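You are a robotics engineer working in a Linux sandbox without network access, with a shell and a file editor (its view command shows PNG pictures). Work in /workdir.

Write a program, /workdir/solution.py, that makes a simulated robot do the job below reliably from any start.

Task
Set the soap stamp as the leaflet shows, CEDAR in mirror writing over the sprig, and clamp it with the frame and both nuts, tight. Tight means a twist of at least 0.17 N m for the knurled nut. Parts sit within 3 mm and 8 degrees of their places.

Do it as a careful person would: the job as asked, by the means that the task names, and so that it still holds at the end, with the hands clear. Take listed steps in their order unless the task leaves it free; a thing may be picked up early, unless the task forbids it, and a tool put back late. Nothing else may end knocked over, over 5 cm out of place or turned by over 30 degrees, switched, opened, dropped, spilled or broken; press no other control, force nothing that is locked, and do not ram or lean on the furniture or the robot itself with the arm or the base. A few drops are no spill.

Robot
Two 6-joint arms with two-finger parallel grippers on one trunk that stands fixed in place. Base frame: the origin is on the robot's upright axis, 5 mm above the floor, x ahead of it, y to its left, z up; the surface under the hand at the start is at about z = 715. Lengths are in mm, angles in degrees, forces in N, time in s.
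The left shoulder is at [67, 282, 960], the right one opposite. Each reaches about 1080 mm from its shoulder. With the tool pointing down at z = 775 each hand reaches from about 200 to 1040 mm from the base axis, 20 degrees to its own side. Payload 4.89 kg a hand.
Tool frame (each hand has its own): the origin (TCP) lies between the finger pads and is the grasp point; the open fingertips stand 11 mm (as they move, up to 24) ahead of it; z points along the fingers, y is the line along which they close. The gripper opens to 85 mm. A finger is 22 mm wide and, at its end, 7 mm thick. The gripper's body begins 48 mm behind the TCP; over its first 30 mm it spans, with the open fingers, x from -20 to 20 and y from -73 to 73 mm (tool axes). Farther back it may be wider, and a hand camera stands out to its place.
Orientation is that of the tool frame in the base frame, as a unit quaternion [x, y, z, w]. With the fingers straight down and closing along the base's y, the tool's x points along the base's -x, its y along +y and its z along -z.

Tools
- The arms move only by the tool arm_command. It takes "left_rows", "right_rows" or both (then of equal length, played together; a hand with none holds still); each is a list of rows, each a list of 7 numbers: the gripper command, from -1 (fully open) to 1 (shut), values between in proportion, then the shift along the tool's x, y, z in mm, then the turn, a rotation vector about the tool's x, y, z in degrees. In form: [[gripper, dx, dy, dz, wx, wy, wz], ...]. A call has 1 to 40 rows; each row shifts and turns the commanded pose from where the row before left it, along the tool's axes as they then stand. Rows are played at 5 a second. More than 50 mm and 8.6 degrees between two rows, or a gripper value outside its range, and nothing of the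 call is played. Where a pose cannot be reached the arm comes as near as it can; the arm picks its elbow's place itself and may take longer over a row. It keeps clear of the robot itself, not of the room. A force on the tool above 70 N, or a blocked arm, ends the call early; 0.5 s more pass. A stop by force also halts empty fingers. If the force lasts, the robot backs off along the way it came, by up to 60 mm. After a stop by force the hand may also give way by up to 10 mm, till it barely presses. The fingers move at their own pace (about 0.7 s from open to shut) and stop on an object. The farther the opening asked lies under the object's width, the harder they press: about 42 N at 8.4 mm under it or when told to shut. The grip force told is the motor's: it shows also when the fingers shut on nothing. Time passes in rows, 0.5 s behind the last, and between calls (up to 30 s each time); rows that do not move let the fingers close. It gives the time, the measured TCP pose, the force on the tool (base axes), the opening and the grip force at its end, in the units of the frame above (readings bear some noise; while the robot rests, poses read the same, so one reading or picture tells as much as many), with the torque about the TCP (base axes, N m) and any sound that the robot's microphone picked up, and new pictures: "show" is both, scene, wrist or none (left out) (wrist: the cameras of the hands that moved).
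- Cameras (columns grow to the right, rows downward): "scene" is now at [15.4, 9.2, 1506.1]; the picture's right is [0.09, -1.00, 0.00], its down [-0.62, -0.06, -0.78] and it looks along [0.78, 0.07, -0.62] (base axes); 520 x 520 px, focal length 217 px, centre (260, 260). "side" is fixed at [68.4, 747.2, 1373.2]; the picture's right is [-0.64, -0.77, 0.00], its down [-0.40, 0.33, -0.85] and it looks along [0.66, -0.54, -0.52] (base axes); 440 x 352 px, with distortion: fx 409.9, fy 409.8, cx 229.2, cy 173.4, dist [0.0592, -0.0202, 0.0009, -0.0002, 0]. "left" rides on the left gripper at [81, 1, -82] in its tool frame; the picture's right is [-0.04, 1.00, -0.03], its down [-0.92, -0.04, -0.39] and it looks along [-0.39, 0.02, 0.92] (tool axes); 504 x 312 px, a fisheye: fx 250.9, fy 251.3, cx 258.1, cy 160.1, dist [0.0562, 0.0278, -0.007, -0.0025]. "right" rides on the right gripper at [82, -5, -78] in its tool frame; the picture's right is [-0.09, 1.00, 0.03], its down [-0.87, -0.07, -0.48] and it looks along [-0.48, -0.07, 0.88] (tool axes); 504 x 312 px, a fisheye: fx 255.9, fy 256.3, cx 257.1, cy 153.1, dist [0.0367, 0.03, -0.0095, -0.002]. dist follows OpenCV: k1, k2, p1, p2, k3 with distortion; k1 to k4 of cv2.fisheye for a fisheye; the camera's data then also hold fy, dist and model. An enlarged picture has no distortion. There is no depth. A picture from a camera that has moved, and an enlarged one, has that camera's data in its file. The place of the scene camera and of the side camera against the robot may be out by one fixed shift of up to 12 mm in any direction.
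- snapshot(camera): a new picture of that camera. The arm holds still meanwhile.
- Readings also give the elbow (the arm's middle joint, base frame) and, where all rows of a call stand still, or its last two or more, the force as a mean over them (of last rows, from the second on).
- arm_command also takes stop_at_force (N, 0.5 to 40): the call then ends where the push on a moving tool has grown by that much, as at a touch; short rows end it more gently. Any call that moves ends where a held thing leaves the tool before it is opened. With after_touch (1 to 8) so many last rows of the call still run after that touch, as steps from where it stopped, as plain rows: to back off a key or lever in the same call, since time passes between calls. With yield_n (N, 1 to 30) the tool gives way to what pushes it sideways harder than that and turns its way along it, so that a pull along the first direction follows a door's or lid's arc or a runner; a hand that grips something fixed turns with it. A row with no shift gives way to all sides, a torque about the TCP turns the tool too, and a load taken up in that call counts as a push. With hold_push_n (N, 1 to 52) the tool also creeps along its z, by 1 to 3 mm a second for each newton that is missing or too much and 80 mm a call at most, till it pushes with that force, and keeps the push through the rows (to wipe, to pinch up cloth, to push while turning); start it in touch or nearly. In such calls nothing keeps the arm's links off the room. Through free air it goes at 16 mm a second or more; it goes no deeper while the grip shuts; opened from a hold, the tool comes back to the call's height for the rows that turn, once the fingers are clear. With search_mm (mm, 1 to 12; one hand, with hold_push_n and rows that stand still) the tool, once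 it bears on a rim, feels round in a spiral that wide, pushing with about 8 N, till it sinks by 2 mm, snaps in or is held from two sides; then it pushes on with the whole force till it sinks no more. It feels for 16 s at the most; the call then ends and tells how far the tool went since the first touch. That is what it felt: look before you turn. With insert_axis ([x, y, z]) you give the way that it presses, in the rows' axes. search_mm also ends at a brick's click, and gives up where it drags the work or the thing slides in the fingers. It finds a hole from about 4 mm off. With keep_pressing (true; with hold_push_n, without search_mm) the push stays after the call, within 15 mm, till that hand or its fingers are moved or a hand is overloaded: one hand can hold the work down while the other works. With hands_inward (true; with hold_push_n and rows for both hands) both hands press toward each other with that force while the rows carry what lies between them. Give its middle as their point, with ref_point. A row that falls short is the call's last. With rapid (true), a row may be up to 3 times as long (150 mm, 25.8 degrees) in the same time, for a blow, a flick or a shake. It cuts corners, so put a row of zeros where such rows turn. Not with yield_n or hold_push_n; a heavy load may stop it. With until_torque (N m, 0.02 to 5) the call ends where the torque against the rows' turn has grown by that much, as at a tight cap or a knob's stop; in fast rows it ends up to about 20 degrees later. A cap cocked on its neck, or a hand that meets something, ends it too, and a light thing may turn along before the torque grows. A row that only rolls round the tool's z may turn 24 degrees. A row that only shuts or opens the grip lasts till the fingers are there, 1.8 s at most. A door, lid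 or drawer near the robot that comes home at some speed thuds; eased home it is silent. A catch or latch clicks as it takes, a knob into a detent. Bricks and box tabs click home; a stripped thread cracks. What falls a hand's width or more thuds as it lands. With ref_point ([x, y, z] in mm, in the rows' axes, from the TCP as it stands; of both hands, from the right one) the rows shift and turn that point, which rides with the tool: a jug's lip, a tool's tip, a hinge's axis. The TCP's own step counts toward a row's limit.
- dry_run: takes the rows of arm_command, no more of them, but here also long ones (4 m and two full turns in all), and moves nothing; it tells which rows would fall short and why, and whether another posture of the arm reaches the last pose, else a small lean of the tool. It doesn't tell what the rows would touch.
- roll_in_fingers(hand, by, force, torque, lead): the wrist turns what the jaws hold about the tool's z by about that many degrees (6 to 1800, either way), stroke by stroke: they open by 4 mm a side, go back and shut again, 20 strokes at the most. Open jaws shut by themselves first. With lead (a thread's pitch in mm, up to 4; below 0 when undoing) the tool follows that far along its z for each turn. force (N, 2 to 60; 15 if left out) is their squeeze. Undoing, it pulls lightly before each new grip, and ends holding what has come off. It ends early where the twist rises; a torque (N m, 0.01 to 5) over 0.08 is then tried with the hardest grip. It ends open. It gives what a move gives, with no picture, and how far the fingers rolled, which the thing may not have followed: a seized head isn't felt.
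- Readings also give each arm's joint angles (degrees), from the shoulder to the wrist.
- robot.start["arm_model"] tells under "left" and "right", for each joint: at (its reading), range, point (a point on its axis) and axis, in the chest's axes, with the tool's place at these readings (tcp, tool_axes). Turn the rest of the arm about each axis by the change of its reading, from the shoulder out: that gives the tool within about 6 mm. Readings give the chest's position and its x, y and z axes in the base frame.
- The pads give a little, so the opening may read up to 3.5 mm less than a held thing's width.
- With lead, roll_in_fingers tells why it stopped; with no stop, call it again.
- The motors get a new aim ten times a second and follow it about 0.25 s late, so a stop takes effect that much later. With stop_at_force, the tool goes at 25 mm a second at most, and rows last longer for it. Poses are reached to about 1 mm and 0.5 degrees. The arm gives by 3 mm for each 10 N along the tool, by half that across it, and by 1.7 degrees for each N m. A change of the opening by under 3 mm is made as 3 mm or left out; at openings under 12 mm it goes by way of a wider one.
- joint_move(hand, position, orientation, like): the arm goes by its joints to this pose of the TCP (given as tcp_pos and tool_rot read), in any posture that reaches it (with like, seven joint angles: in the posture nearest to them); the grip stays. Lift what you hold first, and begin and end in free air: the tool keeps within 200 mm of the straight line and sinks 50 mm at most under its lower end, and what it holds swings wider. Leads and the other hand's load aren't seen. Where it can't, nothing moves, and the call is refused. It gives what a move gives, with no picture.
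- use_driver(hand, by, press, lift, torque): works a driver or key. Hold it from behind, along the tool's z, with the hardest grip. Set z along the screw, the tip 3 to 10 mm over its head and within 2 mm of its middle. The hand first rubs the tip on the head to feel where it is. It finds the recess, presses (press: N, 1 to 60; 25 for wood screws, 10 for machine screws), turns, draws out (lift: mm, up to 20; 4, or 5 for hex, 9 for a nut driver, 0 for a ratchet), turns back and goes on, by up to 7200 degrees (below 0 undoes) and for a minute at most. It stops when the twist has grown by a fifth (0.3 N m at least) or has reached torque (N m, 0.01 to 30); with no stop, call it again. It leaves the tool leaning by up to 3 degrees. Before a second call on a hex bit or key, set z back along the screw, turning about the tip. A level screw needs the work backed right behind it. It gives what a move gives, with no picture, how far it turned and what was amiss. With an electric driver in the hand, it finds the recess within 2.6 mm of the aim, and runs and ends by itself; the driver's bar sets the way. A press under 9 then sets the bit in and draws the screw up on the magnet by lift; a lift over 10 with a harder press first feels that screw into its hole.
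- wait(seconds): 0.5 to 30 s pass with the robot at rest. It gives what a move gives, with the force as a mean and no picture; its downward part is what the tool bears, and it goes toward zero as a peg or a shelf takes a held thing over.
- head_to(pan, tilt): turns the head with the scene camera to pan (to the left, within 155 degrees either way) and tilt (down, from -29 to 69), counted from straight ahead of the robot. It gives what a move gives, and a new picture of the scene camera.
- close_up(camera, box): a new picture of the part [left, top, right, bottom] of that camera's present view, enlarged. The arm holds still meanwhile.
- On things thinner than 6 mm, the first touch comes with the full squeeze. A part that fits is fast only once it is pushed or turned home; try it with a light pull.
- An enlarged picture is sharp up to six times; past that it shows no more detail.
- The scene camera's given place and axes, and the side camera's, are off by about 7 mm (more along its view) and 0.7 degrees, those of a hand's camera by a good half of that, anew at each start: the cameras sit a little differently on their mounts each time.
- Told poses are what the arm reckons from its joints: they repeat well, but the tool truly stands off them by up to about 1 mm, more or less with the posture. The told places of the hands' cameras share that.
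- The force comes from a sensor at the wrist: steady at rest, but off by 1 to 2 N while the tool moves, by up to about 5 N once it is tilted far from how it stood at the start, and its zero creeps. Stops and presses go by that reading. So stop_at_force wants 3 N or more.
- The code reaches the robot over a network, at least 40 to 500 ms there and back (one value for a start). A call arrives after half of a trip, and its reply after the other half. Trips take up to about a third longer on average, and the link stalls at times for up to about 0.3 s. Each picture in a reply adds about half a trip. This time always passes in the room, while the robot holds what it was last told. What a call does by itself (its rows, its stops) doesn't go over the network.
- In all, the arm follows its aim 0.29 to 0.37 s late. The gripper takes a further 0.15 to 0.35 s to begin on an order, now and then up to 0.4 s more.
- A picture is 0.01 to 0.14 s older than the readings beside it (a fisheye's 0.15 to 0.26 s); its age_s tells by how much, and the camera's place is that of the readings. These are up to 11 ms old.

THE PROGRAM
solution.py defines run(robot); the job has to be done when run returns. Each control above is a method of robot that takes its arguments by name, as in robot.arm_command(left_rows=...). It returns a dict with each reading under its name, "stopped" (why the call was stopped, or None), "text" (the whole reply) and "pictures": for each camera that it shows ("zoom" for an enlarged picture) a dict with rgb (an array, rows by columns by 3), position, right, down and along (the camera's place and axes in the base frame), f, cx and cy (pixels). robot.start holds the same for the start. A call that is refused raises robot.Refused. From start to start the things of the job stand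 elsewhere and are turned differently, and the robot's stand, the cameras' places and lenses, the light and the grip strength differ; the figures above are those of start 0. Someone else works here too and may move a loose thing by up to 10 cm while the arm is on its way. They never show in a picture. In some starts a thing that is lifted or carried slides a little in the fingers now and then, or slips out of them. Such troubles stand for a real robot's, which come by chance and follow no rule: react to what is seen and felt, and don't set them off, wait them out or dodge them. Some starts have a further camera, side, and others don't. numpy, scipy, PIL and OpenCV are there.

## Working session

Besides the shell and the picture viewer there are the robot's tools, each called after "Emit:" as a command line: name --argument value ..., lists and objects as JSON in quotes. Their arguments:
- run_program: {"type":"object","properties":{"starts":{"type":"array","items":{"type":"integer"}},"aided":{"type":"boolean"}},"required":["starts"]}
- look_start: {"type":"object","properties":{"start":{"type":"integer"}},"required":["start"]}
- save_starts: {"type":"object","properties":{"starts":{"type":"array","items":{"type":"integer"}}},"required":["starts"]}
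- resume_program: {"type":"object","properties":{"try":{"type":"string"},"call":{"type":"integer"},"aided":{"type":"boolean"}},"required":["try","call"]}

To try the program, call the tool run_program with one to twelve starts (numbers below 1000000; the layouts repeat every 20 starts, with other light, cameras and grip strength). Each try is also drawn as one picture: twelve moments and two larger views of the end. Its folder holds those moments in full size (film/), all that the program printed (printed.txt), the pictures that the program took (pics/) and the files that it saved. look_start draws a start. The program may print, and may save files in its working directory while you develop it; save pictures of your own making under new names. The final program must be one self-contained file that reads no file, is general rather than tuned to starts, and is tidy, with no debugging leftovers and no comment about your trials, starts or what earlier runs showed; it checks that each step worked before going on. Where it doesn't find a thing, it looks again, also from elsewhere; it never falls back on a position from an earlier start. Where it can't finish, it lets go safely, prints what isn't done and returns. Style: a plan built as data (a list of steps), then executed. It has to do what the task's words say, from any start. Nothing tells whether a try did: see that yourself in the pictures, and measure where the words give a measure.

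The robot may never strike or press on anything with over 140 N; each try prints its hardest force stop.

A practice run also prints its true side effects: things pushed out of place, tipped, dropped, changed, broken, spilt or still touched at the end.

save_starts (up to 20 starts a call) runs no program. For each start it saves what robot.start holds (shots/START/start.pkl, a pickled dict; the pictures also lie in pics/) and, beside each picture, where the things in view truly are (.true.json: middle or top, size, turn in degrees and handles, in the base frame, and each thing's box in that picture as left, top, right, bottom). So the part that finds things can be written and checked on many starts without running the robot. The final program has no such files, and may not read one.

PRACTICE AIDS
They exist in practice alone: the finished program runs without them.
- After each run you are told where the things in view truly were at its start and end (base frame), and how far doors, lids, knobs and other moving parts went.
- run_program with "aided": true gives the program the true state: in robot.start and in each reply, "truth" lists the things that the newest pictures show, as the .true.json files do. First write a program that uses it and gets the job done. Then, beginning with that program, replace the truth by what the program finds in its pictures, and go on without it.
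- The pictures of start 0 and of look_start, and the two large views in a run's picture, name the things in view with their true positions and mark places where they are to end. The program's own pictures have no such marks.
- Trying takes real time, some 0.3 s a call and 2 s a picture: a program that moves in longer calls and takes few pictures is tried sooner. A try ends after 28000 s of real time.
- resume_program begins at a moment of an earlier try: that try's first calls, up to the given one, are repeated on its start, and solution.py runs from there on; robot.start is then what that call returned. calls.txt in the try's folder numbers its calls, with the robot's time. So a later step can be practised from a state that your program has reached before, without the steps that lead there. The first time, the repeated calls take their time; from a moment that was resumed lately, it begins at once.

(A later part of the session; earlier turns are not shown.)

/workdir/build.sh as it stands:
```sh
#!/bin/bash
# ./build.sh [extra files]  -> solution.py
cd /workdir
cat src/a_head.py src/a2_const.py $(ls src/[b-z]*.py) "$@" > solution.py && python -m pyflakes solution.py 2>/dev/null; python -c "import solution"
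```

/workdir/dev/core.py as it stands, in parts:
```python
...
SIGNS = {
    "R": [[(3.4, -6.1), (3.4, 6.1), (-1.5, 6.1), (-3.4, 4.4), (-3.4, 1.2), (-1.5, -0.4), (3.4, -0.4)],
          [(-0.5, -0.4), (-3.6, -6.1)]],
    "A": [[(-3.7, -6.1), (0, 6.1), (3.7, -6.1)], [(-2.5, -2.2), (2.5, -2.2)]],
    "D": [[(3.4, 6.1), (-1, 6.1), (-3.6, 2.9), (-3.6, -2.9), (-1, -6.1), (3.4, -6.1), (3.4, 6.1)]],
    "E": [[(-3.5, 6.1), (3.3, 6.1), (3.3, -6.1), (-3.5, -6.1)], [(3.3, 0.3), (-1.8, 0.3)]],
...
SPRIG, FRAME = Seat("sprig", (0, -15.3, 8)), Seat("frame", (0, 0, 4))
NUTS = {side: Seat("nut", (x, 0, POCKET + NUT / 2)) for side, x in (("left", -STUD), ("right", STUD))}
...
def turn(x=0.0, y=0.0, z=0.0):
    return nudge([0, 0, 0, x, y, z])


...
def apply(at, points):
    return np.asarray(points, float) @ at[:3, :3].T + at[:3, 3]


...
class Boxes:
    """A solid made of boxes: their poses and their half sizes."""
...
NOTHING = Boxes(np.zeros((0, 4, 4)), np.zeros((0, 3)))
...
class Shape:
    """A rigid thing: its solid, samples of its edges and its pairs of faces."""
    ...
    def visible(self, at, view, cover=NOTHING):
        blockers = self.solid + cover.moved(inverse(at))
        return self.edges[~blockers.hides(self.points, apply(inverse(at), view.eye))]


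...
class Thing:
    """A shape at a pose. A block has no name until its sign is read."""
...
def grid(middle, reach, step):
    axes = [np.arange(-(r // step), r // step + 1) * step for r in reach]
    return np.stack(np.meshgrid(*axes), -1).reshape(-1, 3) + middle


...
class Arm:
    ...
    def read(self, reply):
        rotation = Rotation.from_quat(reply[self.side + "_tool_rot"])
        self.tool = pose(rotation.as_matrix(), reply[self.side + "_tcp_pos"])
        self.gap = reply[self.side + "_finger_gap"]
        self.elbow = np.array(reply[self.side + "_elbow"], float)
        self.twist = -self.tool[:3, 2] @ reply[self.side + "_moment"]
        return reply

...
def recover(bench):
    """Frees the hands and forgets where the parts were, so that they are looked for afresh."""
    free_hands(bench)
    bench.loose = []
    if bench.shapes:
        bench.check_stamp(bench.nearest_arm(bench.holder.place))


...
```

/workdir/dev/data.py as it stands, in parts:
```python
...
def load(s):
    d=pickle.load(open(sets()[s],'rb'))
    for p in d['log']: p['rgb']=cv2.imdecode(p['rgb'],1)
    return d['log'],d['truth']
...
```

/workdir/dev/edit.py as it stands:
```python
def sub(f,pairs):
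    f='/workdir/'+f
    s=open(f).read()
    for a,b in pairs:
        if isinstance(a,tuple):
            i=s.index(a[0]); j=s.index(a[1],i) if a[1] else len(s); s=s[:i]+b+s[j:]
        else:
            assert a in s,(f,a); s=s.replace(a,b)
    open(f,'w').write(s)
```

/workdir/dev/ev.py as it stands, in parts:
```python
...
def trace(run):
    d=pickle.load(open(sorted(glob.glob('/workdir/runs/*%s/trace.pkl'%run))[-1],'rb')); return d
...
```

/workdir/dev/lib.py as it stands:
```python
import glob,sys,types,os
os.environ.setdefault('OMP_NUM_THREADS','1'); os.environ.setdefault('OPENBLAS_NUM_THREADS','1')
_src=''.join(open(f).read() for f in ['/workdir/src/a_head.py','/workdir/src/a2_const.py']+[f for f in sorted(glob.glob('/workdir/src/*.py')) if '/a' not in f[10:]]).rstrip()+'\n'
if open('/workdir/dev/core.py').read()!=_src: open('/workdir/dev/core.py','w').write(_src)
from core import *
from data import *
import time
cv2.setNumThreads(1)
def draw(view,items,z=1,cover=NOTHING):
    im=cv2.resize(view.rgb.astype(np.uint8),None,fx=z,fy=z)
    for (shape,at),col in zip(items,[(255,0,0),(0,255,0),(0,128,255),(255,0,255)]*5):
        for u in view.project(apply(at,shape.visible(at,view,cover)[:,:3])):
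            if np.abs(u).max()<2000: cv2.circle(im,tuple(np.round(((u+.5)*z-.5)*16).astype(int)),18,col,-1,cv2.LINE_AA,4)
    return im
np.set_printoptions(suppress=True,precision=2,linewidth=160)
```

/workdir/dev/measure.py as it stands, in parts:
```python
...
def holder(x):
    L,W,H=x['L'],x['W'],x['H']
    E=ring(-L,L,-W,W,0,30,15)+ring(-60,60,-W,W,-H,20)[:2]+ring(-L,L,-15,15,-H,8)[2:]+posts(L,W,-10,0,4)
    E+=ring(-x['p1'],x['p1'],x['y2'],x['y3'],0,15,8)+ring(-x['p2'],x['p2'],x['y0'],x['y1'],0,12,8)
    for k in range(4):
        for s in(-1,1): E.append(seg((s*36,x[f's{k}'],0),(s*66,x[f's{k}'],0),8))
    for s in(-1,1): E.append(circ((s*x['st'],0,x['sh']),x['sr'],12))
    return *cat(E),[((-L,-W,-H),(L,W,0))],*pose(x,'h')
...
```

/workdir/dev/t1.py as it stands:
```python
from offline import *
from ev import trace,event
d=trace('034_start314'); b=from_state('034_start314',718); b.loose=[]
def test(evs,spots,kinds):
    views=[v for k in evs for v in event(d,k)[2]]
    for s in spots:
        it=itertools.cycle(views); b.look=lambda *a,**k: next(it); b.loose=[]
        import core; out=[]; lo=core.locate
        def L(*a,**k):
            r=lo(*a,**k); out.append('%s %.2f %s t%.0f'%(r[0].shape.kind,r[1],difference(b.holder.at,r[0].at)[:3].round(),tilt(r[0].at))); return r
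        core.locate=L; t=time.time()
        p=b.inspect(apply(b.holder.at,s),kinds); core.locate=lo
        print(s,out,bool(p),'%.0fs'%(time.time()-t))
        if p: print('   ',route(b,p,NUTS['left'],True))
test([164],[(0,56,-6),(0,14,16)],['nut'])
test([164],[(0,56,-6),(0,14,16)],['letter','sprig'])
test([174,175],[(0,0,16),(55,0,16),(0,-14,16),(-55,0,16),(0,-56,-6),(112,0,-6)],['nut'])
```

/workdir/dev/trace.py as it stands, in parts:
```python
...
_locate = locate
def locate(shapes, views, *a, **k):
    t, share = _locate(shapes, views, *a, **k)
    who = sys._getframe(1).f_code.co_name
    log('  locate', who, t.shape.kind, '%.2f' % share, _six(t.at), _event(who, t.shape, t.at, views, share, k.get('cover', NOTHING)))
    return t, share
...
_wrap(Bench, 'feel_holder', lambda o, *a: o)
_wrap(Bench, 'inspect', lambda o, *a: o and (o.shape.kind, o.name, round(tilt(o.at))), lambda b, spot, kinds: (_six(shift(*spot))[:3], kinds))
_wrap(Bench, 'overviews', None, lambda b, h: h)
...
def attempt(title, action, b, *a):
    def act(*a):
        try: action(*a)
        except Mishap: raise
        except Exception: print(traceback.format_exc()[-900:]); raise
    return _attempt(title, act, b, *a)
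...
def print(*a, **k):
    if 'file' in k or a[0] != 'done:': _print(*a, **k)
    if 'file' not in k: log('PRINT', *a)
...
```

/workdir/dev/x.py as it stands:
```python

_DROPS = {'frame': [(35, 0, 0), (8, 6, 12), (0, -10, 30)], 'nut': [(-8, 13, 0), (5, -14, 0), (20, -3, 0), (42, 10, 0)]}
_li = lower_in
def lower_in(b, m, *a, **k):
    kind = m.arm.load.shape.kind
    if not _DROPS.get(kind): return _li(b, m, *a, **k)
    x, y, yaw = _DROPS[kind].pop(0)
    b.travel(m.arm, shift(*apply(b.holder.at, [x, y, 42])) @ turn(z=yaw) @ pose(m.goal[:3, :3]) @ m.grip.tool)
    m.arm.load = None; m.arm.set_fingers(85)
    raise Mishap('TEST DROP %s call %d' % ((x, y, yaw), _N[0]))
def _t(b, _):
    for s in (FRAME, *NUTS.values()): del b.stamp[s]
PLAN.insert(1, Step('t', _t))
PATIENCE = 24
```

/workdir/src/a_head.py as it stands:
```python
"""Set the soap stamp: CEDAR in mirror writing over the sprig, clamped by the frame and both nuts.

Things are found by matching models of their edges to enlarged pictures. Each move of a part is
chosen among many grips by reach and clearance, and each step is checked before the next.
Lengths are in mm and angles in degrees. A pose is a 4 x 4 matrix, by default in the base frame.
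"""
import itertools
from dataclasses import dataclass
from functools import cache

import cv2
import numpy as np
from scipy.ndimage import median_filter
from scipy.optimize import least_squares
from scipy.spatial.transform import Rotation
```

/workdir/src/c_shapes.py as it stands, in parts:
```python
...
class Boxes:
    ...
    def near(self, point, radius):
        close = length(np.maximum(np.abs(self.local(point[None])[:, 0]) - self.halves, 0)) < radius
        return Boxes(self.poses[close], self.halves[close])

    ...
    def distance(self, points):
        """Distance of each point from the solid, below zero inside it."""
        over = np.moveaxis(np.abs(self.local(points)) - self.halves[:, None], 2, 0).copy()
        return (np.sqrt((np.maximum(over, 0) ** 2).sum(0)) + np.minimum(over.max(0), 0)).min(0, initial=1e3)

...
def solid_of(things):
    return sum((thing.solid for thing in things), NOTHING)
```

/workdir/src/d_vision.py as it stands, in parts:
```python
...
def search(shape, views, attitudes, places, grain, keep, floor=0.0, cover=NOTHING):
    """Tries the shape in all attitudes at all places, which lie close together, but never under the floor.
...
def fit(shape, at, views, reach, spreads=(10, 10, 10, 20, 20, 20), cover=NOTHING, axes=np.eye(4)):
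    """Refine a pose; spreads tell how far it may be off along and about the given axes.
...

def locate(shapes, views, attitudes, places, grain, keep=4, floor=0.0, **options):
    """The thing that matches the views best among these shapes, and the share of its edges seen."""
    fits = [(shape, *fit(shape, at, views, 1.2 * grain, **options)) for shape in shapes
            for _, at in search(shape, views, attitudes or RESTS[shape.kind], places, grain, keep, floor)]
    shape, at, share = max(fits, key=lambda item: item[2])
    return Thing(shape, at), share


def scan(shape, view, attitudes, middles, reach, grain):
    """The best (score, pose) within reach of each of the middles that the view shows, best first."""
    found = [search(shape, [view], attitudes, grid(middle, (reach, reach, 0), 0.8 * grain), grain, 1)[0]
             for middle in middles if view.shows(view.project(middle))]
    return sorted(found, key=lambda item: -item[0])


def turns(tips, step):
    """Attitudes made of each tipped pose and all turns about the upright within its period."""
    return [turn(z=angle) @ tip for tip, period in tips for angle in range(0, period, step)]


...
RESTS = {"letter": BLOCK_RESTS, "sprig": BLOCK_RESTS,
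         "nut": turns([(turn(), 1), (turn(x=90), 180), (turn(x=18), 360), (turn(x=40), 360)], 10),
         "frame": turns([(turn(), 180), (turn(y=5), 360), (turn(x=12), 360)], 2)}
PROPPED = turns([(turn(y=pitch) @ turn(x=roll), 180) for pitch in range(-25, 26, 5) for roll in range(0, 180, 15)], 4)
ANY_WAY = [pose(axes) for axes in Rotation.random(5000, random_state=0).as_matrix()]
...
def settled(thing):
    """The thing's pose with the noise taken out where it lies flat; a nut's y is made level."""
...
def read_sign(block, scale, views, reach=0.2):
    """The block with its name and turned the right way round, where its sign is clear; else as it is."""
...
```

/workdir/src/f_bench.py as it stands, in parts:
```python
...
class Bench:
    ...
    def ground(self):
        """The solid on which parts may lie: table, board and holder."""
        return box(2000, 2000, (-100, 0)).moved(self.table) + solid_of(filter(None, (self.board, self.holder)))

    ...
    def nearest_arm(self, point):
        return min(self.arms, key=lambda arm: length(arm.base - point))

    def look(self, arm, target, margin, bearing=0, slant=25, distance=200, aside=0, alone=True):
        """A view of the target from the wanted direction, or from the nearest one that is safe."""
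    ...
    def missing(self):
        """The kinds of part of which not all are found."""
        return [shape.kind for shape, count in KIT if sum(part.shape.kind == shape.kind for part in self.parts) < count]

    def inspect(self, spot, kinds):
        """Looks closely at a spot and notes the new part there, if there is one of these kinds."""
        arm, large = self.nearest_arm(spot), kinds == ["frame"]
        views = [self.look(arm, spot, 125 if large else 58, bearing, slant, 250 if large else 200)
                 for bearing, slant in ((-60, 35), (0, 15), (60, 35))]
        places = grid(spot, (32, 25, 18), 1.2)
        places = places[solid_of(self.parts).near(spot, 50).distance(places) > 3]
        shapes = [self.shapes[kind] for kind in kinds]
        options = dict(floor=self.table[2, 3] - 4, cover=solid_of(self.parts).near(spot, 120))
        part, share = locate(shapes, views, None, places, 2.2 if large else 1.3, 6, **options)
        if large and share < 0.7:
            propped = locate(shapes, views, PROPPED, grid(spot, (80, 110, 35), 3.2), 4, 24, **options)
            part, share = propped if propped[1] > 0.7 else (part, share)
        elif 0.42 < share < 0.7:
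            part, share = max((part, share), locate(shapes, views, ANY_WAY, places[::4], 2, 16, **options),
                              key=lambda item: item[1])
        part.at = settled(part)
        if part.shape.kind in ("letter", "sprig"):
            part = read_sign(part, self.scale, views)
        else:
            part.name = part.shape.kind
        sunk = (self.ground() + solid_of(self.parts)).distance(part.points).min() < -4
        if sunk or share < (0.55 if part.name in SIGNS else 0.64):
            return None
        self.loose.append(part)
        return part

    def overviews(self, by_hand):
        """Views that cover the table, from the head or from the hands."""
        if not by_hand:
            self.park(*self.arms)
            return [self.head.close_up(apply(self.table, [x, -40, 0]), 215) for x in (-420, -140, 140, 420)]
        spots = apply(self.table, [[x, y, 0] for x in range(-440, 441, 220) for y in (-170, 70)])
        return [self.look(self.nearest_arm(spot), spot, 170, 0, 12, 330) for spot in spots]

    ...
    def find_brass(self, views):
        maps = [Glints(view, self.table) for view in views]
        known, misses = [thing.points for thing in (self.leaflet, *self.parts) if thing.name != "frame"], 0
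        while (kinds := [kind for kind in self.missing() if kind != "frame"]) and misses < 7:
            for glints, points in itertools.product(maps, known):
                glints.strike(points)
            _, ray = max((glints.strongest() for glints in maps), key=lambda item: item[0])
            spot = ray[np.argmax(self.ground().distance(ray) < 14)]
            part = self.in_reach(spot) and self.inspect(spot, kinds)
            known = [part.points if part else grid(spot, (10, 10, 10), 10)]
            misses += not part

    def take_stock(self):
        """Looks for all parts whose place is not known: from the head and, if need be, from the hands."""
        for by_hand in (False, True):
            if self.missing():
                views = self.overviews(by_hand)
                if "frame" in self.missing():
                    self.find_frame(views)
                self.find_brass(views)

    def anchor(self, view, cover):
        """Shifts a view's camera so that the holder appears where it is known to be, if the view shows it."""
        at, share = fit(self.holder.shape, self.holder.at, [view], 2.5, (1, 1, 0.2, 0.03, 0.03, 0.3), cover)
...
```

```bash
cd /workdir/dev && python - <<'E'
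from edit import sub
sub('src/f_bench.py',[
('''    def inspect(self, spot, kinds):
        """Looks closely at a spot and notes the new part there, if there is one of these kinds."""''',
'''    def missing_brass(self):
        return [kind for kind in self.missing() if kind != "frame"]

    def inspect(self, spot, kinds, least=0.64):
        """Looks closely at a spot and notes a new part of these kinds there, if this share of its edges is seen."""'''),
('''(0.55 if part.name in SIGNS else 0.64)''','''(0.55 if part.name in SIGNS else least)'''),
('''(kinds := [kind for kind in self.missing() if kind != "frame"]) and misses < 7''','''(kinds := self.missing_brass()) and misses < 7'''),
('''    def take_stock(self):''','''    def comb_holder(self):
        """Looks closely beside the holder and on it, where the stamp hides a part or outshines it."""
        beside = [(x, y, -6) for y in (56, -56) for x in (0, -58, 58)] + [(x, 0, -6) for x in (-112, 112)]
        on_top = [(x, 0, 17) for x in (-58, 58, -20, 20)]
        for spot in apply(self.holder.at, np.array(beside + on_top) * self.scale):
            if self.missing_brass():
                self.inspect(spot, self.missing_brass(), least=0.69)

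    def take_stock(self):'''),
('''                self.find_brass(views)

    def anchor''','''                self.find_brass(views)
        self.comb_holder()

    def anchor'''),
])
sub('src/d_vision.py',[('''"nut": turns([(turn(), 1), (turn(x=90), 180), (turn(x=18), 360), (turn(x=40), 360)], 10),''',
'''"nut": turns([(turn(), 1), (turn(x=90), 180), *((turn(x=tip), 360) for tip in (18, 40, 58, 75))], 10),''')])
E
python t1.py; cat x2.py | cut -c1-200
```

```text
(0, 56, -6) ['nut 0.80 [23. 47. -8.] t55'] True 1s
    ['st0/sk0 r [  -8.   -0.  -23.  -62.   -0. -169.] m0.74 sp 62/454', 'SET r [  -0.   -0.  -22.   -0.   -0. -180.] m0.93 sp 319/137']
(0, 14, 16) ['nut 0.53 [18. -1. 12.] t90', 'nut 0.52 [ 9. 12. 30.] t112'] False 6s
(0, 56, -6) ['sprig 0.59 [ -7.  27. -11.] t5', 'sprig 0.58 [ 15.  27. -11.] t5'] False 14s
(0, 14, 16) ['letter 0.56 [ 6. 14. 34.] t19', 'letter 0.59 [ 8. 12. 28.] t164'] False 14s
(0, 0, 16) ['nut 0.62 [ 1. -5. 25.] t60', 'nut 0.59 [-5.  8. 31.] t124'] False 5s
(55, 0, 16) ['nut 0.76 [ 28. -16.  18.] t77'] True 1s
    ['st0/sk0 r [-17.   6. -17.  12.  65. -18.] m0.75 sp 292/298', 'SET r [  -0.   -0.  -22.   -0.   -0. -120.] m0.93 sp 319/137']
(0, -14, 16) ['nut 0.53 [ 7. 11. 27.] t53', 'nut 0.56 [-5. 11. 26.] t123'] False 5s
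(-55, 0, 16) ['nut 0.55 [-76. -29. -12.] t67', 'nut 0.82 [-68. -30.  -5.] t73'] False 5s
(0, -56, -6) ['nut 0.79 [ 26. -29.  -7.] t74'] False 0s
(112, 0, -6) ['nut 0.36 [ 84. -29.  -8.] t74'] False 1s

_CAL = {'scale': 0.9493815410012023, 'holder': [[0.057012615273915074, 0.9983734580304249, 0.0, 733.2954125542225], [-0.9983734580304249, 0.057012615273915074, 0.0, -72.4962747462523], [0.0, 0.0, 1.0,
def _m(b):
    b.scale = _CAL['scale']; at = np.array(_CAL['holder']); b.holder = Thing(HOLDER.scaled(b.scale), at)
    b.shapes = {s.kind: s.scaled(b.scale) for s, _ in KIT}; b.board = Thing(board_shape().scaled(b.scale), at)
    b.table = at @ shift(z=TABLE * b.scale); b.leaflet = Thing(LEAFLET, np.array([[0.036091813047831635, 0.9989717005515609, 0.027439433814181916, 870.0920600794168], [-0.9993484232553027, 0.036069092
    b.arms[0].camera_error, b.arms[1].camera_error = np.array(_CAL['errs'])
    b.stamp = {s: Thing(b.shape_of(s), b.pose_of(s), s.name) for s in (*ROW, SPRIG, FRAME, *NUTS.values())}
Bench.measure = _m
```

```bash
cd /workdir/dev && python - <<'E'
from edit import sub
sub('src/f_bench.py',[
('''        places = grid(spot, (32, 25, 18), 1.2)
        places = places[solid_of(self.parts).near(spot, 50).distance(places) > 3]
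''','''        places, taken = grid(spot, (32, 25, 18), 1.2), self.ground() + solid_of(self.parts)
        places = places[taken.near(spot, 50).distance(places) > 2.5]
'''),
('''        sunk = (self.ground() + solid_of(self.parts)).distance(part.points).min() < -4
''','''        sunk = taken.distance(part.points).min() < -4
'''),
])
E
python t1.py; grep -n "def near" -A6 ../src/c_shapes.py
```

```text
(0, 56, -6) ['nut 0.80 [23. 47. -8.] t55'] True 1s
    ['st0/sk0 r [  -8.   -0.  -23.  -62.   -0. -169.] m0.74 sp 62/454', 'SET r [  -0.   -0.  -22.   -0.   -0. -180.] m0.93 sp 319/137']
(0, 14, 16) ['nut 0.53 [18. -1. 12.] t90', 'nut 0.52 [ 9. 12. 30.] t112'] False 6s
(0, 56, -6) ['letter 0.49 [18. 27. 13.] t13', 'letter 0.45 [ 21.  44. -14.] t159'] False 14s
(0, 14, 16) ['letter 0.56 [ 6. 14. 34.] t19', 'letter 0.63 [ 9. 12. 27.] t163'] False 15s
(0, 0, 16) ['nut 0.62 [ 1. -5. 25.] t60', 'nut 0.59 [-5.  8. 31.] t124'] False 6s
(55, 0, 16) ['nut 0.76 [ 28. -16.  18.] t77'] True 1s
    ['st0/sk0 r [-17.   6. -17.  12.  65. -18.] m0.75 sp 292/298', 'SET r [  -0.   -0.  -22.   -0.   -0. -120.] m0.93 sp 319/137']
(0, -14, 16) ['nut 0.53 [ 7. 11. 27.] t53', 'nut 0.57 [ 8. 10. 25.] t117'] False 5s
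(-55, 0, 16) ['nut 0.80 [-67. -30.  -4.] t73'] False 1s
(0, -56, -6) ['nut 0.55 [ 16. -30.  -1.] t71', 'nut 0.72 [ 21. -29.  -6.] t107'] False 5s
(112, 0, -6) ['nut 0.31 [131.  28.  17.] t81'] False 1s
16:    def near(self, point, radius):
17-        close = length(np.maximum(np.abs(self.local(point[None])[:, 0]) - self.halves, 0)) < radius
18-        return Boxes(self.poses[close], self.halves[close])
19-
20-    def local(self, points):
21-        return (points - self.poses[:, None, :3, 3]) @ self.poses[:, :3, :3]
22-
```

```bash
cd /workdir && wc -l runs/034_start314/calls.txt; sed -n '1,2p;268,276p;997,1003p' runs/034_start314/calls.txt | cut -c1-150
```

```text
2998 runs/034_start314/calls.txt
1 3.7 s arm_command
2 7.9 s arm_command
268 781.0 s arm_command
269 783.4 s arm_command
270 785.7 s arm_command
271 785.9 s snapshot
272 786.2 s snapshot
273 786.5 s snapshot
274 791.8 s arm_command
275 792.0 s close_up
276 792.3 s close_up
997 2819.0 s arm_command
998 2820.9 s arm_command
999 2826.3 s arm_command
1000 2829.1 s arm_command
1001 2831.8 s arm_command
1002 2832.0 s close_up
1003 2836.3 s arm_command
```

```bash
cd /workdir && python - <<'E'
s=open('dev/x.py').read()
s=s.replace(s[s.index('_DROPS = '):s.index('\n_li')],"_DROPS = {'nut': [(-26, -8, 0), (-3, -27, 0), (0, -2, 0), (-38, 12, 0)]}")
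s=s.replace("for s in (FRAME, *NUTS.values()): del b.stamp[s]","for s in NUTS.values(): del b.stamp[s]\n    recover(b)").replace('PATIENCE = 24','PATIENCE = 8')
open('dev/x.py','w').write(s)
E
./build.sh dev/trace.py dev/resume.py dev/x.py dev/x2.py
```

```text
(no output)
```

Emit:
resume_program --try "034_start314" --call 1000

```text
start 314: the program ran to its end; ended at 6058 s after 1129 calls; force stops 0; side effects: none; picture: runs/035_start314/film.png
truly, at the start (base frame, mm): letter block middle [742.0, 136.0, 741.0], turned -173.0 degrees; letter block middle [729.0, 187.0, 741.0], turned 145.0 degrees; letter block middle [749.0, 253.0, 741.0], turned -101.0 degrees; letter block middle [593.0, 174.0, 729.0], turned 91.0 degrees; letter block middle [766.0, 285.0, 741.0], turned -100.0 degrees; sprig block middle [657.0, -495.0, 729.0], turned 157.0 degrees; clamp frame middle [811.0, -302.0, 741.0], turned 90.0 degrees; knurled nut middle [741.0, -345.0, 731.0], turned 56.0 degrees; knurled nut middle [544.0, -306.0, 719.0], turned 0.0 degrees; type holder middle [734.0, -73.0, 744.0], turned -87.0 degrees; type board middle [734.0, -73.0, 726.0], turned -87.0 degrees
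truly, at the end (base frame, mm): letter block middle [748.0, -96.0, 752.0], turned -87.0 degrees; letter block middle [746.0, -83.0, 752.0], turned -87.0 degrees; letter block middle [746.0, -71.0, 752.0], turned -87.0 degrees; letter block middle [745.0, -59.0, 752.0], turned -87.0 degrees; letter block middle [744.0, -46.0, 752.0], turned -87.0 degrees; sprig block middle [718.0, -74.0, 752.0], turned -87.0 degrees; clamp frame middle [814.0, -66.0, 748.0], turned -4.0 degrees; knurled nut middle [668.0, -119.0, 731.0], turned -27.0 degrees; knurled nut middle [544.0, -306.0, 719.0], turned 0.0 degrees
py", line 1133, in take_stock
    self.comb_holder()
    ~~~~~~~~~~~~~~~~^^
  File "solution.py", line 1123, in comb_holder
    self.inspect(spot, self.missing_brass(), least=0.69)
    ~~~~~~~~~~~~^^^^^^^^^^^^^^^^^^^^^^^^^^^^^^^^^^^^^^^^
  File "solution.py", line 1731, in g
    if before: log(name, before(*a, **k))
                         ~~~~~~^^^^^^^^^
TypeError: <lambda>() got an unexpected keyword argument 'least'

set the letter R: <lambda>() got an unexpected keyword argument 'least'
Traceback (most recent call last):
  File "solution.py", line 1782, in act
    try: action(*a)
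         ~~~~~~^^^^
  File "solution.py", line 1531, in set_letter
    move = fetch(bench, seat, SETTING_LEANS)
  File "solution.py", line 1484, in fetch
    part = find(bench, seat)
  File "solution.py", line 1474, in find
    bench.take_stock()
    ~~~~~~~~~~~~~~~~^^
  File "solution.py", line 1133, in take_stock
    self.comb_holder()
    ~~~~~~~~~~~~~~~~^^
  File "solution.py", line 1123, in comb_holder
    self.inspect(spot, self.missing_brass(), least=0.69)
    ~~~~~~~~~~~~^^^^^^^^^^^^^^^^^^^^^^^^^^^^^^^^^^^^^^^^
  File "solution.py", line 1731, in g
    if before: log(name, before(*a, **k))
                         ~~~~~~^^^^^^^^^
TypeError: <lambda>() got an unexpected keyword argument 'least'

set the letter R: <lambda>() got an unexpected keyword argument 'least'
Traceback (most recent call last):
  File "solution.py", line 1782, in act
    try: action(*a)
         ~~~~~~^^^^
  File "solution.py", line 1531, in set_letter
    move = fetch(bench, seat, SETTING_LEANS)
  File "solution.py", line 1484, in fetch
    part = find(bench, seat)
  File "solution.py", line 1474, in find
    bench.take_stock()
    ~~~~~~~~~~~~~~~~^^
  File "solution.py", line 1133, in take_stock
    self.comb_holder()
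    ~~~~~~~~~~~~~~~~^^
  File "solution.py", line 1123, in comb_holder
    self.inspect(spot, self.missing_brass(), least=0.69)
    ~~~~~~~~~~~~^^^^^^^^^^^^^^^^^^^^^^^^^^^^^^^^^^^^^^^^
  File "solution.py", line 1731, in g
    if before: log(name, before(*a, **k))
                         ~~~~~~^^^^^^^^^
TypeError: <lambda>() got an unexpected keyword argument 'least'

set the letter R: <lambda>() got an unexpected keyword argument 'least'
not done: set the letter R
not done: set the letter A
not done: set the letter D
not done: set the letter E
not done: lay the frame on
not done: screw the left nut tight
not done: screw the right nut tight
twists calls 1125 pictures 548 cpu 521
```

```bash
cd /workdir && sed -i "s/lambda b, spot, kinds: (_six/lambda b, spot, kinds, **k: (_six/" dev/trace.py && sed -n 1,75p runs/035_start314/trace.txt | cut -c1-140
```

```text
   0 2495   __init__ -> None (0s)
   0 2495 PRINT done: measure the holder
   0 2495 recover 
   4 2505   locate follow_holder holder 0.48 [-0.36 -0.61 -0.   -0.   -0.    0.23] ev0
   4 2505   fit anchor holder 0.84 moved [-0.38 -0.64 -0.01 -0.01 -0.    0.21] at [-0.38 -0.64 -0.01] ev1
   4 2505   fit anchor holder 0.79 moved [-0.55 -0.72 -0.16 -0.    0.   -0.06] at [-0.55 -0.72 -0.16] ev2
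   4 2505   read_sign -> (None, 'A0.41 R0.34') (0s)
   4 2505   read_sign -> (None, 'A0.31 R0.30') (0s)
   4 2505   read_sign -> (None, 'E0.33 D0.31') (0s)
   4 2505   read_sign -> (None, 'D0.44 C0.37') (0s)
   4 2505   read_sign -> ('C', 'C0.80 D0.74') (0s)
   4 2505   read_sign -> ('sprig', 's0.85 s0.55') (0s)
   4 2505   locate seen_in frame 0.33 [ 0.47  0.86  2.57  1.58 -0.79  0.02] ev3
   4 2505   locate seen_in nut 0.19 [-67.48  -0.43  18.08  -0.08   0.1    0.  ] ev4
   4 2506   locate seen_in nut 0.12 [69.43  0.65 17.   -0.49 -0.04 -0.  ] ev5
   8 2520   locate follow_holder holder 0.49 [-0.43 -0.46 -0.   -0.   -0.    0.01] ev6
   8 2520   fit anchor holder 0.81 moved [-0.75 -0.45  0.07 -0.   -0.    0.13] at [-0.75 -0.45  0.07] ev7
   8 2520   fit anchor holder 0.83 moved [-0.42 -0.91  0.01 -0.    0.    0.21] at [-0.42 -0.91  0.01] ev8
   8 2520   read_sign -> (None, 'R0.46 A0.46') (0s)
   8 2520   read_sign -> (None, 'R0.32 A0.28') (0s)
   8 2520   read_sign -> (None, 'D0.31 C0.29') (0s)
   8 2520   read_sign -> (None, 'D0.34 C0.33') (0s)
   8 2520   locate seen_in frame 0.37 [ 0.42  1.42  3.86  0.19 -0.03 -0.16] ev9
   8 2520   locate seen_in nut 0.18 [-68.45   2.39  19.97   0.28   0.22   0.  ] ev10
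   8 2520   locate seen_in nut 0.19 [70.01  1.86 20.24 -0.02  0.17  0.  ] ev11
  12 2531   locate follow_holder holder 0.49 [-0.35 -0.75 -0.    0.   -0.    0.15] ev12
  12 2531   fit anchor holder 0.80 moved [-0.35 -0.47 -0.1   0.    0.   -0.05] at [-0.35 -0.47 -0.1 ] ev13
  12 2532   fit anchor holder 0.92 moved [-0.43 -0.81 -0.17  0.   -0.    0.19] at [-0.43 -0.81 -0.17] ev14
  12 2532   read_sign -> (None, 'A0.32 R0.27') (0s)
  12 2532   read_sign -> (None, 'A0.27 C0.24') (0s)
  12 2532   read_sign -> (None, 'E0.24 C0.24') (0s)
  12 2532   read_sign -> (None, 'R0.42 E0.41') (0s)
  12 2532   locate seen_in frame 0.29 [-0.61  1.75  3.08  1.04 -0.34 -0.44] ev15
  12 2532   locate seen_in nut 0.08 [-68.57  -0.58  22.45  -0.17  -0.13   0.  ] ev16
  12 2532   locate seen_in nut 0.18 [68.41 -0.48 11.5  -0.36 -0.18  0.  ] ev17
  12 2532   check_stamp -> [('C', [0.6, -0.4, 0.0]), ('sprig', [1.1, -1.1, 0.0])] (37s)
  12 2532 PRINT done: t
  12 2532 overviews False
  17 2547 inspect (array([ 1.37, 63.96, -4.67]), ['frame'])
  23 2568   locate inspect frame 0.31 [-4.73 75.86 -1.6  -3.37  7.86 81.05] ev18
  23 2589   locate inspect frame 0.85 [ -2.99  79.53   2.17 -16.89  15.42  82.09] ev19
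  23 2589   inspect -> ('frame', 'frame', 21) (42s)
  23 2589 inspect (array([-4.08, 91.24, -5.67]), ['letter', 'nut'])
  29 2624   locate inspect nut 0.32 [ -8.2  101.86  -0.65  -0.27  77.31 153.1 ] ev20
  29 2624   inspect -> None (34s)
  29 2624 inspect (array([ 38.53, -79.19,  -5.67]), ['letter', 'nut'])
  35 2642   locate inspect nut 0.93 [ 41.95 -69.06 -14.84  -0.4   -0.02  16.83] ev21
  35 2642   inspect -> ('nut', 'nut', 0) (18s)
  35 2642 inspect (array([ 212.29, -214.58,  -17.67]), ['letter', 'nut'])
  41 2659   locate inspect nut 0.95 [ 221.84 -203.56  -26.17   -0.72   -0.2     6.79] ev22
  41 2659   inspect -> ('nut', 'nut', 0) (17s)
  41 2659 inspect (array([ 21.49, 163.1 , -17.67]), ['letter'])
  47 2678   locate inspect letter 0.30 [ 25.73 189.52   1.31  13.58  19.7  -70.1 ] ev23
  47 2678   read_sign -> (None, 'C0.13 A0.12') (0s)
  47 2678   inspect -> None (19s)
  47 2678 inspect (array([ 76.56, 157.2 , -17.67]), ['letter'])
  53 2696   locate inspect letter 0.30 [ 68.33 186.96 -11.59 -74.44  26.96 103.84] ev24
  53 2696   read_sign -> (None, 'A0.37 R0.30') (0s)
  53 2696   inspect -> None (18s)
  53 2697 inspect (array([479.81, 196.54, -17.67]), ['letter'])
  59 2714   locate inspect letter 0.38 [504.84 218.64 -17.77 -58.06  51.71  72.66] ev25
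  59 2714   read_sign -> (None, 'D0.13 R0.10') (0s)
  59 2714   inspect -> None (17s)
  59 2714 inspect (array([277.71,   3.14,   3.33]), ['letter'])
  65 2731   locate inspect letter 0.32 [ 286.32   25.47   -0.7     2.59    0.35 -179.81] ev26
  65 2731   read_sign -> (None, 'E0.05 C0.04') (0s)
  65 2731   inspect -> None (17s)
  65 2731 inspect (array([ 41.16, 137.52, -17.67]), ['letter'])
  71 2748   locate inspect letter 0.92 [ 16.24 138.9  -27.27  71.25  60.76 -74.78] ev27
  71 2748   read_sign -> (None, 'C0.02 E0.01') (0s)
  71 2748   inspect -> None (17s)
  71 2748 inspect (array([-88.67, 196.54, -17.67]), ['letter'])
  78 2770   locate inspect letter 0.32 [-89.38 217.37 -18.91  90.53  40.28  39.52] ev28
  78 2770   read_sign -> (None, 'R0.36 A0.32') (0s)
  78 2770   inspect -> None (22s)
```

```bash
cd /workdir && ./build.sh && cd dev && python ev.py 035_start314 1 2 7 8 cols=2 size=520
```

```text
(no output)
```

View /workdir/pics/m.png

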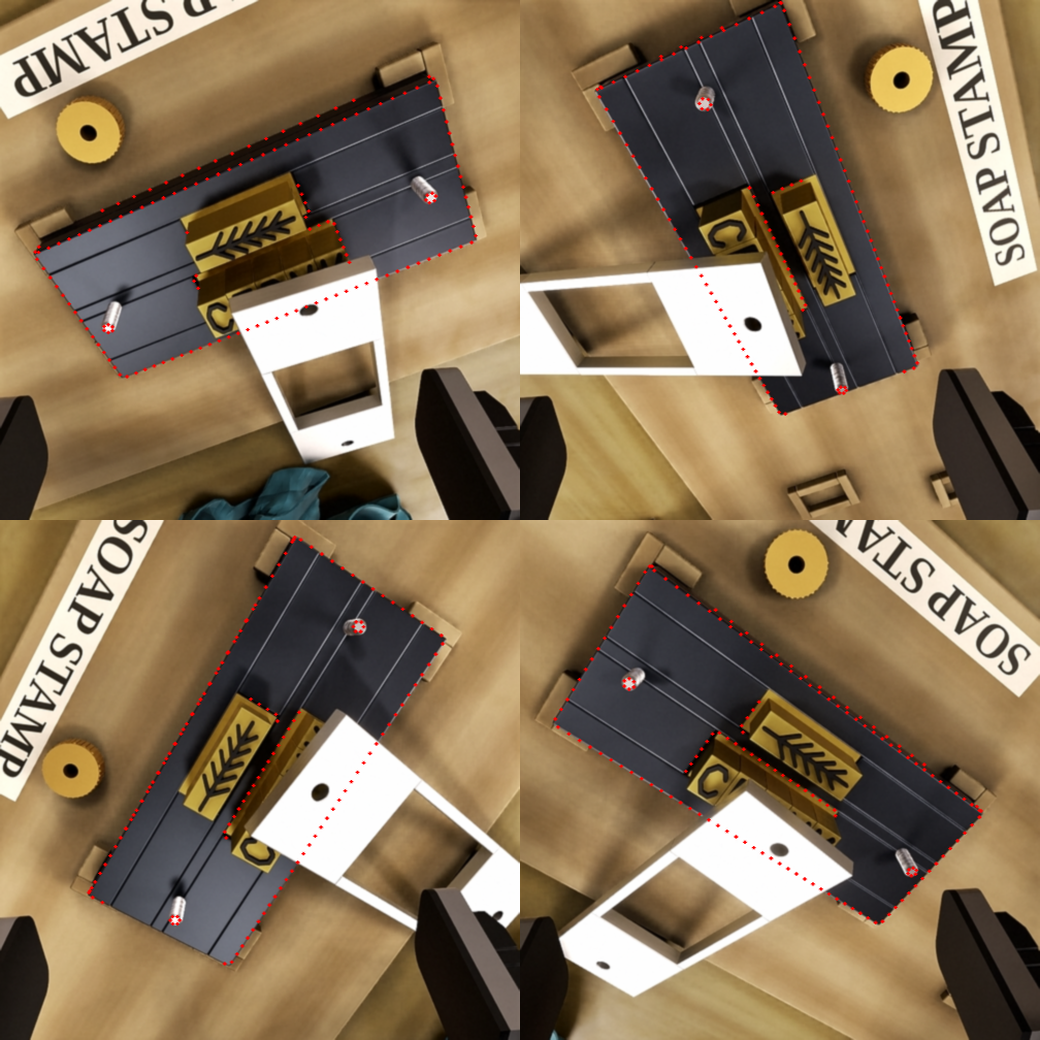

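```bash
cd /workdir/dev && cat > t2.py <<'E'
from offline import *
from ev import trace
import collections
class V: pass
R=collections.defaultdict(list)
for f in sorted(glob.glob('/workdir/runs/03[2-5]*/trace.pkl')+glob.glob('/workdir/runs/028*/trace.pkl')):
    d=pickle.load(open(f,'rb'))
    for i,e in enumerate(d['events']):
        if e['who'] in('inspect','seen_in','follow_holder') and e['share']>0.58:
            sh=Shape(e['kind'],Boxes(*e['solid']),e['edges']); cv=Boxes(*e['cover']); a=b=0
            for n,c in e['views']:
                v=V(); v.eye=c[:3,3]; a+=len(sh.visible(e['at'],v,cv)); b+=len(sh.visible(e['at'],v))
            R[e['who'],e['kind']].append((round(a/b,2),round(e['share'],2),f[14:26],i))
for k,v in R.items():
    v.sort(); print(k,len(v),[ (a,float(b),c[:3]+c[-3:],i) for a,b,c,i in v[:7 if k[0]=='inspect' else 2]])
E
python t2.py
```

```text
('inspect', 'frame') 75 [(0.88, 0.87, '033314', 27), (0.94, 0.73, '034314', 76), (0.95, 0.61, '033314', 115), (0.97, 0.87, '033314', 19), (0.97, 0.92, '033314', 116), (0.98, 0.91, '034314', 12), (0.99, 0.87, '033314', 144)]
('inspect', 'sprig') 45 [(0.76, 0.72, '034314', 36), (1.0, 0.64, '028126', 20), (1.0, 0.76, '028205', 17), (1.0, 0.79, '028205', 34), (1.0, 0.79, '032318', 45), (1.0, 0.81, '028126', 21), (1.0, 0.81, '032126', 19)]
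('inspect', 'letter') 207 [(0.16, 0.82, '035314', 154), (0.16, 0.87, '035314', 130), (0.16, 0.92, '035314', 27), (0.18, 0.8, '035314', 179), (0.18, 0.88, '035314', 103), (0.19, 0.8, '035314', 77), (0.2, 0.79, '035314', 50)]
('inspect', 'nut') 167 [(0.33, 0.62, '034314', 489), (0.62, 0.63, '034314', 378), (0.84, 0.6, '034314', 253), (0.89, 0.91, '034314', 438), (0.9, 0.89, '034314', 415), (1.0, 0.58, '034314', 166), (1.0, 0.59, '034314', 397)]
('seen_in', 'frame') 123 [(0.51, 0.92, '028201', 113), (0.51, 0.94, '028210', 155)]
('seen_in', 'nut') 109 [(0.64, 0.75, '028205', 110), (0.66, 0.83, '032303', 106)]
('follow_holder', 'holder') 185 [(0.34, 0.84, '032316', 110), (0.36, 0.86, '032312', 117)]
```

```bash
cd /workdir/dev && python - <<'E'
from edit import sub
sub('src/d_vision.py',[
(('def locate(','\n\ndef scan('),'''def locate(shapes, views, attitudes, places, grain, keep=4, floor=0.0, plausible=bool, **options):
    """The plausible thing that matches the views best among these shapes, and the share of its edges seen."""
    fits = [(shape, *fit(shape, at, views, 1.2 * grain, **options)) for shape in shapes
            for _, at in search(shape, views, attitudes or RESTS[shape.kind], places, grain, keep, floor)]
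    return max(((Thing(shape, at), share * plausible(Thing(shape, at))) for shape, at, share in fits),
               key=lambda item: item[1])
''')])
sub('src/f_bench.py',[
(('    def inspect(','    def overviews('),'''    def best_match(self, spot, kinds, views):
        """The likeliest new part of these kinds that the views show near a spot, and the share of its edges seen."""
        cover, taken = solid_of(self.parts).near(spot, 120), self.ground() + solid_of(self.parts)

        def plausible(part):
            shown, whole = (sum(len(part.shape.visible(part.at, view, solid)) for view in views)
                            for solid in (cover, NOTHING))
            return shown > 0.45 * whole and taken.distance(part.points).min() > -4

        shapes, places = [self.shapes[kind] for kind in kinds], grid(spot, (32, 25, 18), 1.2)
        places = places[taken.near(spot, 50).distance(places) > 2.5]
        options = dict(floor=self.table[2, 3] - 4, plausible=plausible, cover=cover)
        match = locate(shapes, views, None, places, 2.2 if kinds == ["frame"] else 1.3, 6, **options)
        if kinds == ["frame"] and match[1] < 0.7:
            propped = locate(shapes, views, PROPPED, grid(spot, (80, 110, 35), 3.2), 4, 24, **options)
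            return propped if propped[1] > 0.7 else match
        if 0.42 < match[1] < 0.7:
            return max(match, locate(shapes, views, ANY_WAY, places[::4], 2, 16, **options), key=lambda item: item[1])
        return match

    def inspect(self, spot, kinds, least=0.64):
        """Looks closely at a spot and notes a new part of these kinds there, if this share of its edges is seen."""
        arm, large = self.nearest_arm(spot), kinds == ["frame"]
        views = [self.look(arm, spot, 125 if large else 58, bearing, slant, 250 if large else 200)
                 for bearing, slant in ((-60, 35), (0, 15), (60, 35))]
        part, share = self.best_match(spot, kinds, views)
        part.at = settled(part)
        if part.shape.kind in ("letter", "sprig"):
            part = read_sign(part, self.scale, views)
        else:
            part.name = part.shape.kind
        if share < (0.55 if part.name in SIGNS else least):
            return None
        self.loose.append(part)
        return part

''')])
E
sed -i "s/    who = sys._getframe(1).f_code.co_name\n    log('  locate'/X/" trace.py
python - <<'E'
s=open('/workdir/dev/trace.py').read()
s=s.replace("""    t, share = _locate(shapes, views, *a, **k)
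    who = sys._getframe(1).f_code.co_name
""","""    t, share = _locate(shapes, views, *a, **k)
    who = sys._getframe(1).f_code.co_name.replace('best_match', 'inspect')
""")
open('/workdir/dev/trace.py','w').write(s)
E
python t1.py
```

```text
(0, 56, -6) ['nut 0.80 [23. 47. -8.] t55'] True 1s
    ['st0/sk0 r [  -8.   -0.  -23.  -62.   -0. -169.] m0.74 sp 62/454', 'SET r [  -0.   -0.  -22.   -0.   -0. -180.] m0.93 sp 319/137']
(0, 14, 16) ['nut 0.53 [18. -1. 12.] t90', 'nut 0.52 [ 9. 12. 30.] t112'] False 6s
(0, 56, -6) ['letter 0.49 [18. 27. 13.] t13', 'letter 0.36 [24. 46. -6.] t28'] False 14s
(0, 14, 16) ['letter 0.56 [ 6. 14. 34.] t19', 'letter 0.63 [ 9. 12. 27.] t163'] False 16s
(0, 0, 16) ['nut 0.62 [ 1. -5. 25.] t60', 'nut 0.59 [-5.  8. 31.] t124'] False 6s
(55, 0, 16) ['nut 0.76 [ 28. -16.  18.] t77'] True 1s
    ['st0/sk0 r [-17.   6. -17.  12.  65. -18.] m0.75 sp 292/298', 'SET r [  -0.   -0.  -22.   -0.   -0. -120.] m0.93 sp 319/137']
(0, -14, 16) ['nut 0.52 [12.  5. 37.] t53', 'nut 0.56 [-1.  7. 33.] t54'] False 6s
(-55, 0, 16) ['nut 0.50 [-78. -15.  11.] t74', 'nut 0.52 [-41. -33.   7.] t70'] False 5s
(0, -56, -6) ['nut 0.45 [ 10. -30.  13.] t82', 'nut 0.63 [ 18. -31.  -0.] t75'] False 5s
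(112, 0, -6) ['nut 0.31 [131.  28.  17.] t81'] False 1s
```

```bash
cd /workdir && python - <<'E'
import glob,re
out=[]
for f in sorted(glob.glob('runs/0*/trace.txt')):
    if int(f[5:8])<12: continue
    best=None
    for l in open(f):
        if re.search(r'\d inspect \(',l): best=None
        m=re.search(r'locate inspect (\w+) ([\d.]+) (\[.*\]) (ev\d+)',l)
        if m and (best is None or float(m[2])>best[0]): best=(float(m[2]),m[1],f[5:18],m[4],m[3][:26])
        m=re.search(r"inspect -> \((.*)\) \(",l)
        if m and best: out.append(best+(m[1],))
out.sort(); print(len(out))
for o in out[:22]: print(*o)
E
```

```text
1060
0.66 letter 014_start119/ ev49 [ 278.01   36.24  -11.96   'letter', None, 81
0.68 letter 032_start300/ ev16 [-227.3    75.94   -4.98   'letter', 'C', 0
0.69 letter 014_start118/ ev54 [ -59.64 -219.53  -24.74   'letter', None, 90
0.7 letter 012_start26/t ev19 [-261.6    96.13   -2.67   'letter', 'D', 0
0.7 letter 012_start47/t ev17 [-332.55   37.76   -3.67   'letter', 'D', 0
0.7 letter 014_start116/ ev16 [-228.58   85.71   -3.87   'letter', 'D', 0
0.7 letter 014_start118/ ev125 [-254.36   54.22   -6.38   'letter', None, 112
0.7 letter 032_start300/ ev21 [-339.37  -33.49   -4.04   'letter', 'A', 0
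0.71 letter 014_start118/ ev113 [-276.64   87.92   -8.38   'letter', None, 100
0.71 letter 032_start300/ ev22 [-117.71  -38.87   -4.32   'letter', 'E', 0
0.72 letter 012_start26/t ev34 [ -39.07 -219.9   -14.34   'letter', 'A', 0
0.72 letter 014_start115/ ev19 [-227.2    89.51   -2.64   'letter', 'C', 0
0.72 letter 014_start118/ ev31 [-319.46   74.69   -3.25   'letter', 'C', 0
0.72 letter 032_start300/ ev23 [-196.5   113.96   -4.28   'letter', 'R', 0
0.72 sprig 034_start314/ ev36 [ -22.46  -18.52   16.22   'sprig', None, 176
0.73 frame 032_start304/ ev14 [ 228.41   34.93   -4.42   'frame', 'frame', 1
0.73 frame 034_start314/ ev76 [ 13.66  37.26   5.27  -0. 'frame', 'frame', 53
0.73 letter 012_start26/t ev18 [-194.83   87.01   -3.37   'letter', 'C', 0
0.73 letter 014_start112/ ev15 [-99.84  60.28  -3.43   0. 'letter', 'E', 0
0.73 letter 014_start116/ ev15 [-315.68  -15.7    -3.95   'letter', 'A', 0
0.73 letter 014_start116/ ev18 [-379.38   21.15   -4.01   'letter', 'C', 0
0.73 letter 014_start119/ ev16 [-127.71  156.01  -21.45   'letter', None, 99
```

```bash
cd /workdir/dev && sed -n 22,40p ../src/c_shapes.py && python - <<'E'
from edit import sub
sub('src/f_bench.py',[
('''    def inspect(self, spot, kinds, least=0.64):
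        """Looks closely at a spot and notes a new part of these kinds there, if this share of its edges is seen."""''',
'''    def inspect(self, spot, kinds):
        """Looks closely at a spot and notes the new part there, if there is one of these kinds.

        A sign that is read vouches for its block; among the stamp's many edges a match has to be better.
        """'''),
('''        if share < (0.55 if part.name in SIGNS else least):''',
'''        at_the_stamp = solid_of(self.stamp.values()).distance(part.points).min() < 8
        if share < (0.55 if part.name in SIGNS else 0.69 if at_the_stamp else 0.64):'''),
('''self.inspect(spot, self.missing_brass(), least=0.69)''','''self.inspect(spot, self.missing_brass())'''),
])
E
python t1.py | cut -c1-120; cat x.py
```

```text
    def distance(self, points):
        """Distance of each point from the solid, below zero inside it."""
        over = np.moveaxis(np.abs(self.local(points)) - self.halves[:, None], 2, 0).copy()
        return (np.sqrt((np.maximum(over, 0) ** 2).sum(0)) + np.minimum(over.max(0), 0)).min(0, initial=1e3)

    def clearance(self, spheres):
        return (self.distance(spheres[:, :3]) - spheres[:, 3]).min()

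    def hides(self, points, eye):
        start, half = self.local(points), self.halves[:, None] - 0.05
        ray = self.local(eye[None]) - start + 1e-9
        one, other = (-half - start) / ray, (half - start) / ray
        enter, leave = np.minimum(one, other).max(2), np.maximum(one, other).min(2)
        return ((leave > np.maximum(enter, 0)) & (enter < 1)).any(0)


NOTHING = Boxes(np.zeros((0, 4, 4)), np.zeros((0, 3)))

(0, 56, -6) ['nut 0.80 [23. 47. -8.] t55'] True 1s
    ['st0/sk0 r [  -8.   -0.  -23.  -62.   -0. -169.] m0.74 sp 62/454', 'SET r [  -0.   -0.  -22.   -0.   -0. -180.] m0.
(0, 14, 16) ['nut 0.53 [18. -1. 12.] t90', 'nut 0.52 [ 9. 12. 30.] t112'] False 6s
(0, 56, -6) ['letter 0.49 [18. 27. 13.] t13', 'letter 0.36 [24. 46. -6.] t28'] False 13s
(0, 14, 16) ['letter 0.56 [ 6. 14. 34.] t19', 'letter 0.63 [ 9. 12. 27.] t163'] False 14s
(0, 0, 16) ['nut 0.62 [ 1. -5. 25.] t60', 'nut 0.59 [-5.  8. 31.] t124'] False 5s
(55, 0, 16) ['nut 0.76 [ 28. -16.  18.] t77'] True 1s
    ['st0/sk0 r [-17.   6. -17.  12.  65. -18.] m0.75 sp 292/298', 'SET r [  -0.   -0.  -22.   -0.   -0. -120.] m0.93 sp
(0, -14, 16) ['nut 0.52 [12.  5. 37.] t53', 'nut 0.56 [-1.  7. 33.] t54'] False 5s
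(-55, 0, 16) ['nut 0.50 [-78. -15.  11.] t74', 'nut 0.52 [-41. -33.   7.] t70'] False 5s
(0, -56, -6) ['nut 0.45 [ 10. -30.  13.] t82', 'nut 0.63 [ 18. -31.  -0.] t75'] False 5s
(112, 0, -6) ['nut 0.31 [131.  28.  17.] t81'] False 1s

_DROPS = {'nut': [(-26, -8, 0), (-3, -27, 0), (0, -2, 0), (-38, 12, 0)]}
_li = lower_in
def lower_in(b, m, *a, **k):
    kind = m.arm.load.shape.kind
    if not _DROPS.get(kind): return _li(b, m, *a, **k)
    x, y, yaw = _DROPS[kind].pop(0)
    b.travel(m.arm, shift(*apply(b.holder.at, [x, y, 42])) @ turn(z=yaw) @ pose(m.goal[:3, :3]) @ m.grip.tool)
    m.arm.load = None; m.arm.set_fingers(85)
    raise Mishap('TEST DROP %s call %d' % ((x, y, yaw), _N[0]))
def _t(b, _):
    for s in NUTS.values(): del b.stamp[s]
    recover(b)
PLAN.insert(1, Step('t', _t))
PATIENCE = 8
```

```bash
cd /workdir && sed -i 's/PATIENCE = 8/PATIENCE = 12/' dev/x.py && sed -i 's/traceback.format_exc()\[-900:\]); raise/traceback.format_exc()[-350:]); raise/' dev/trace.py && ./build.sh dev/trace.py dev/resume.py dev/x.py dev/x2.py && python -c "import solution"
```

```text
(no output)
```

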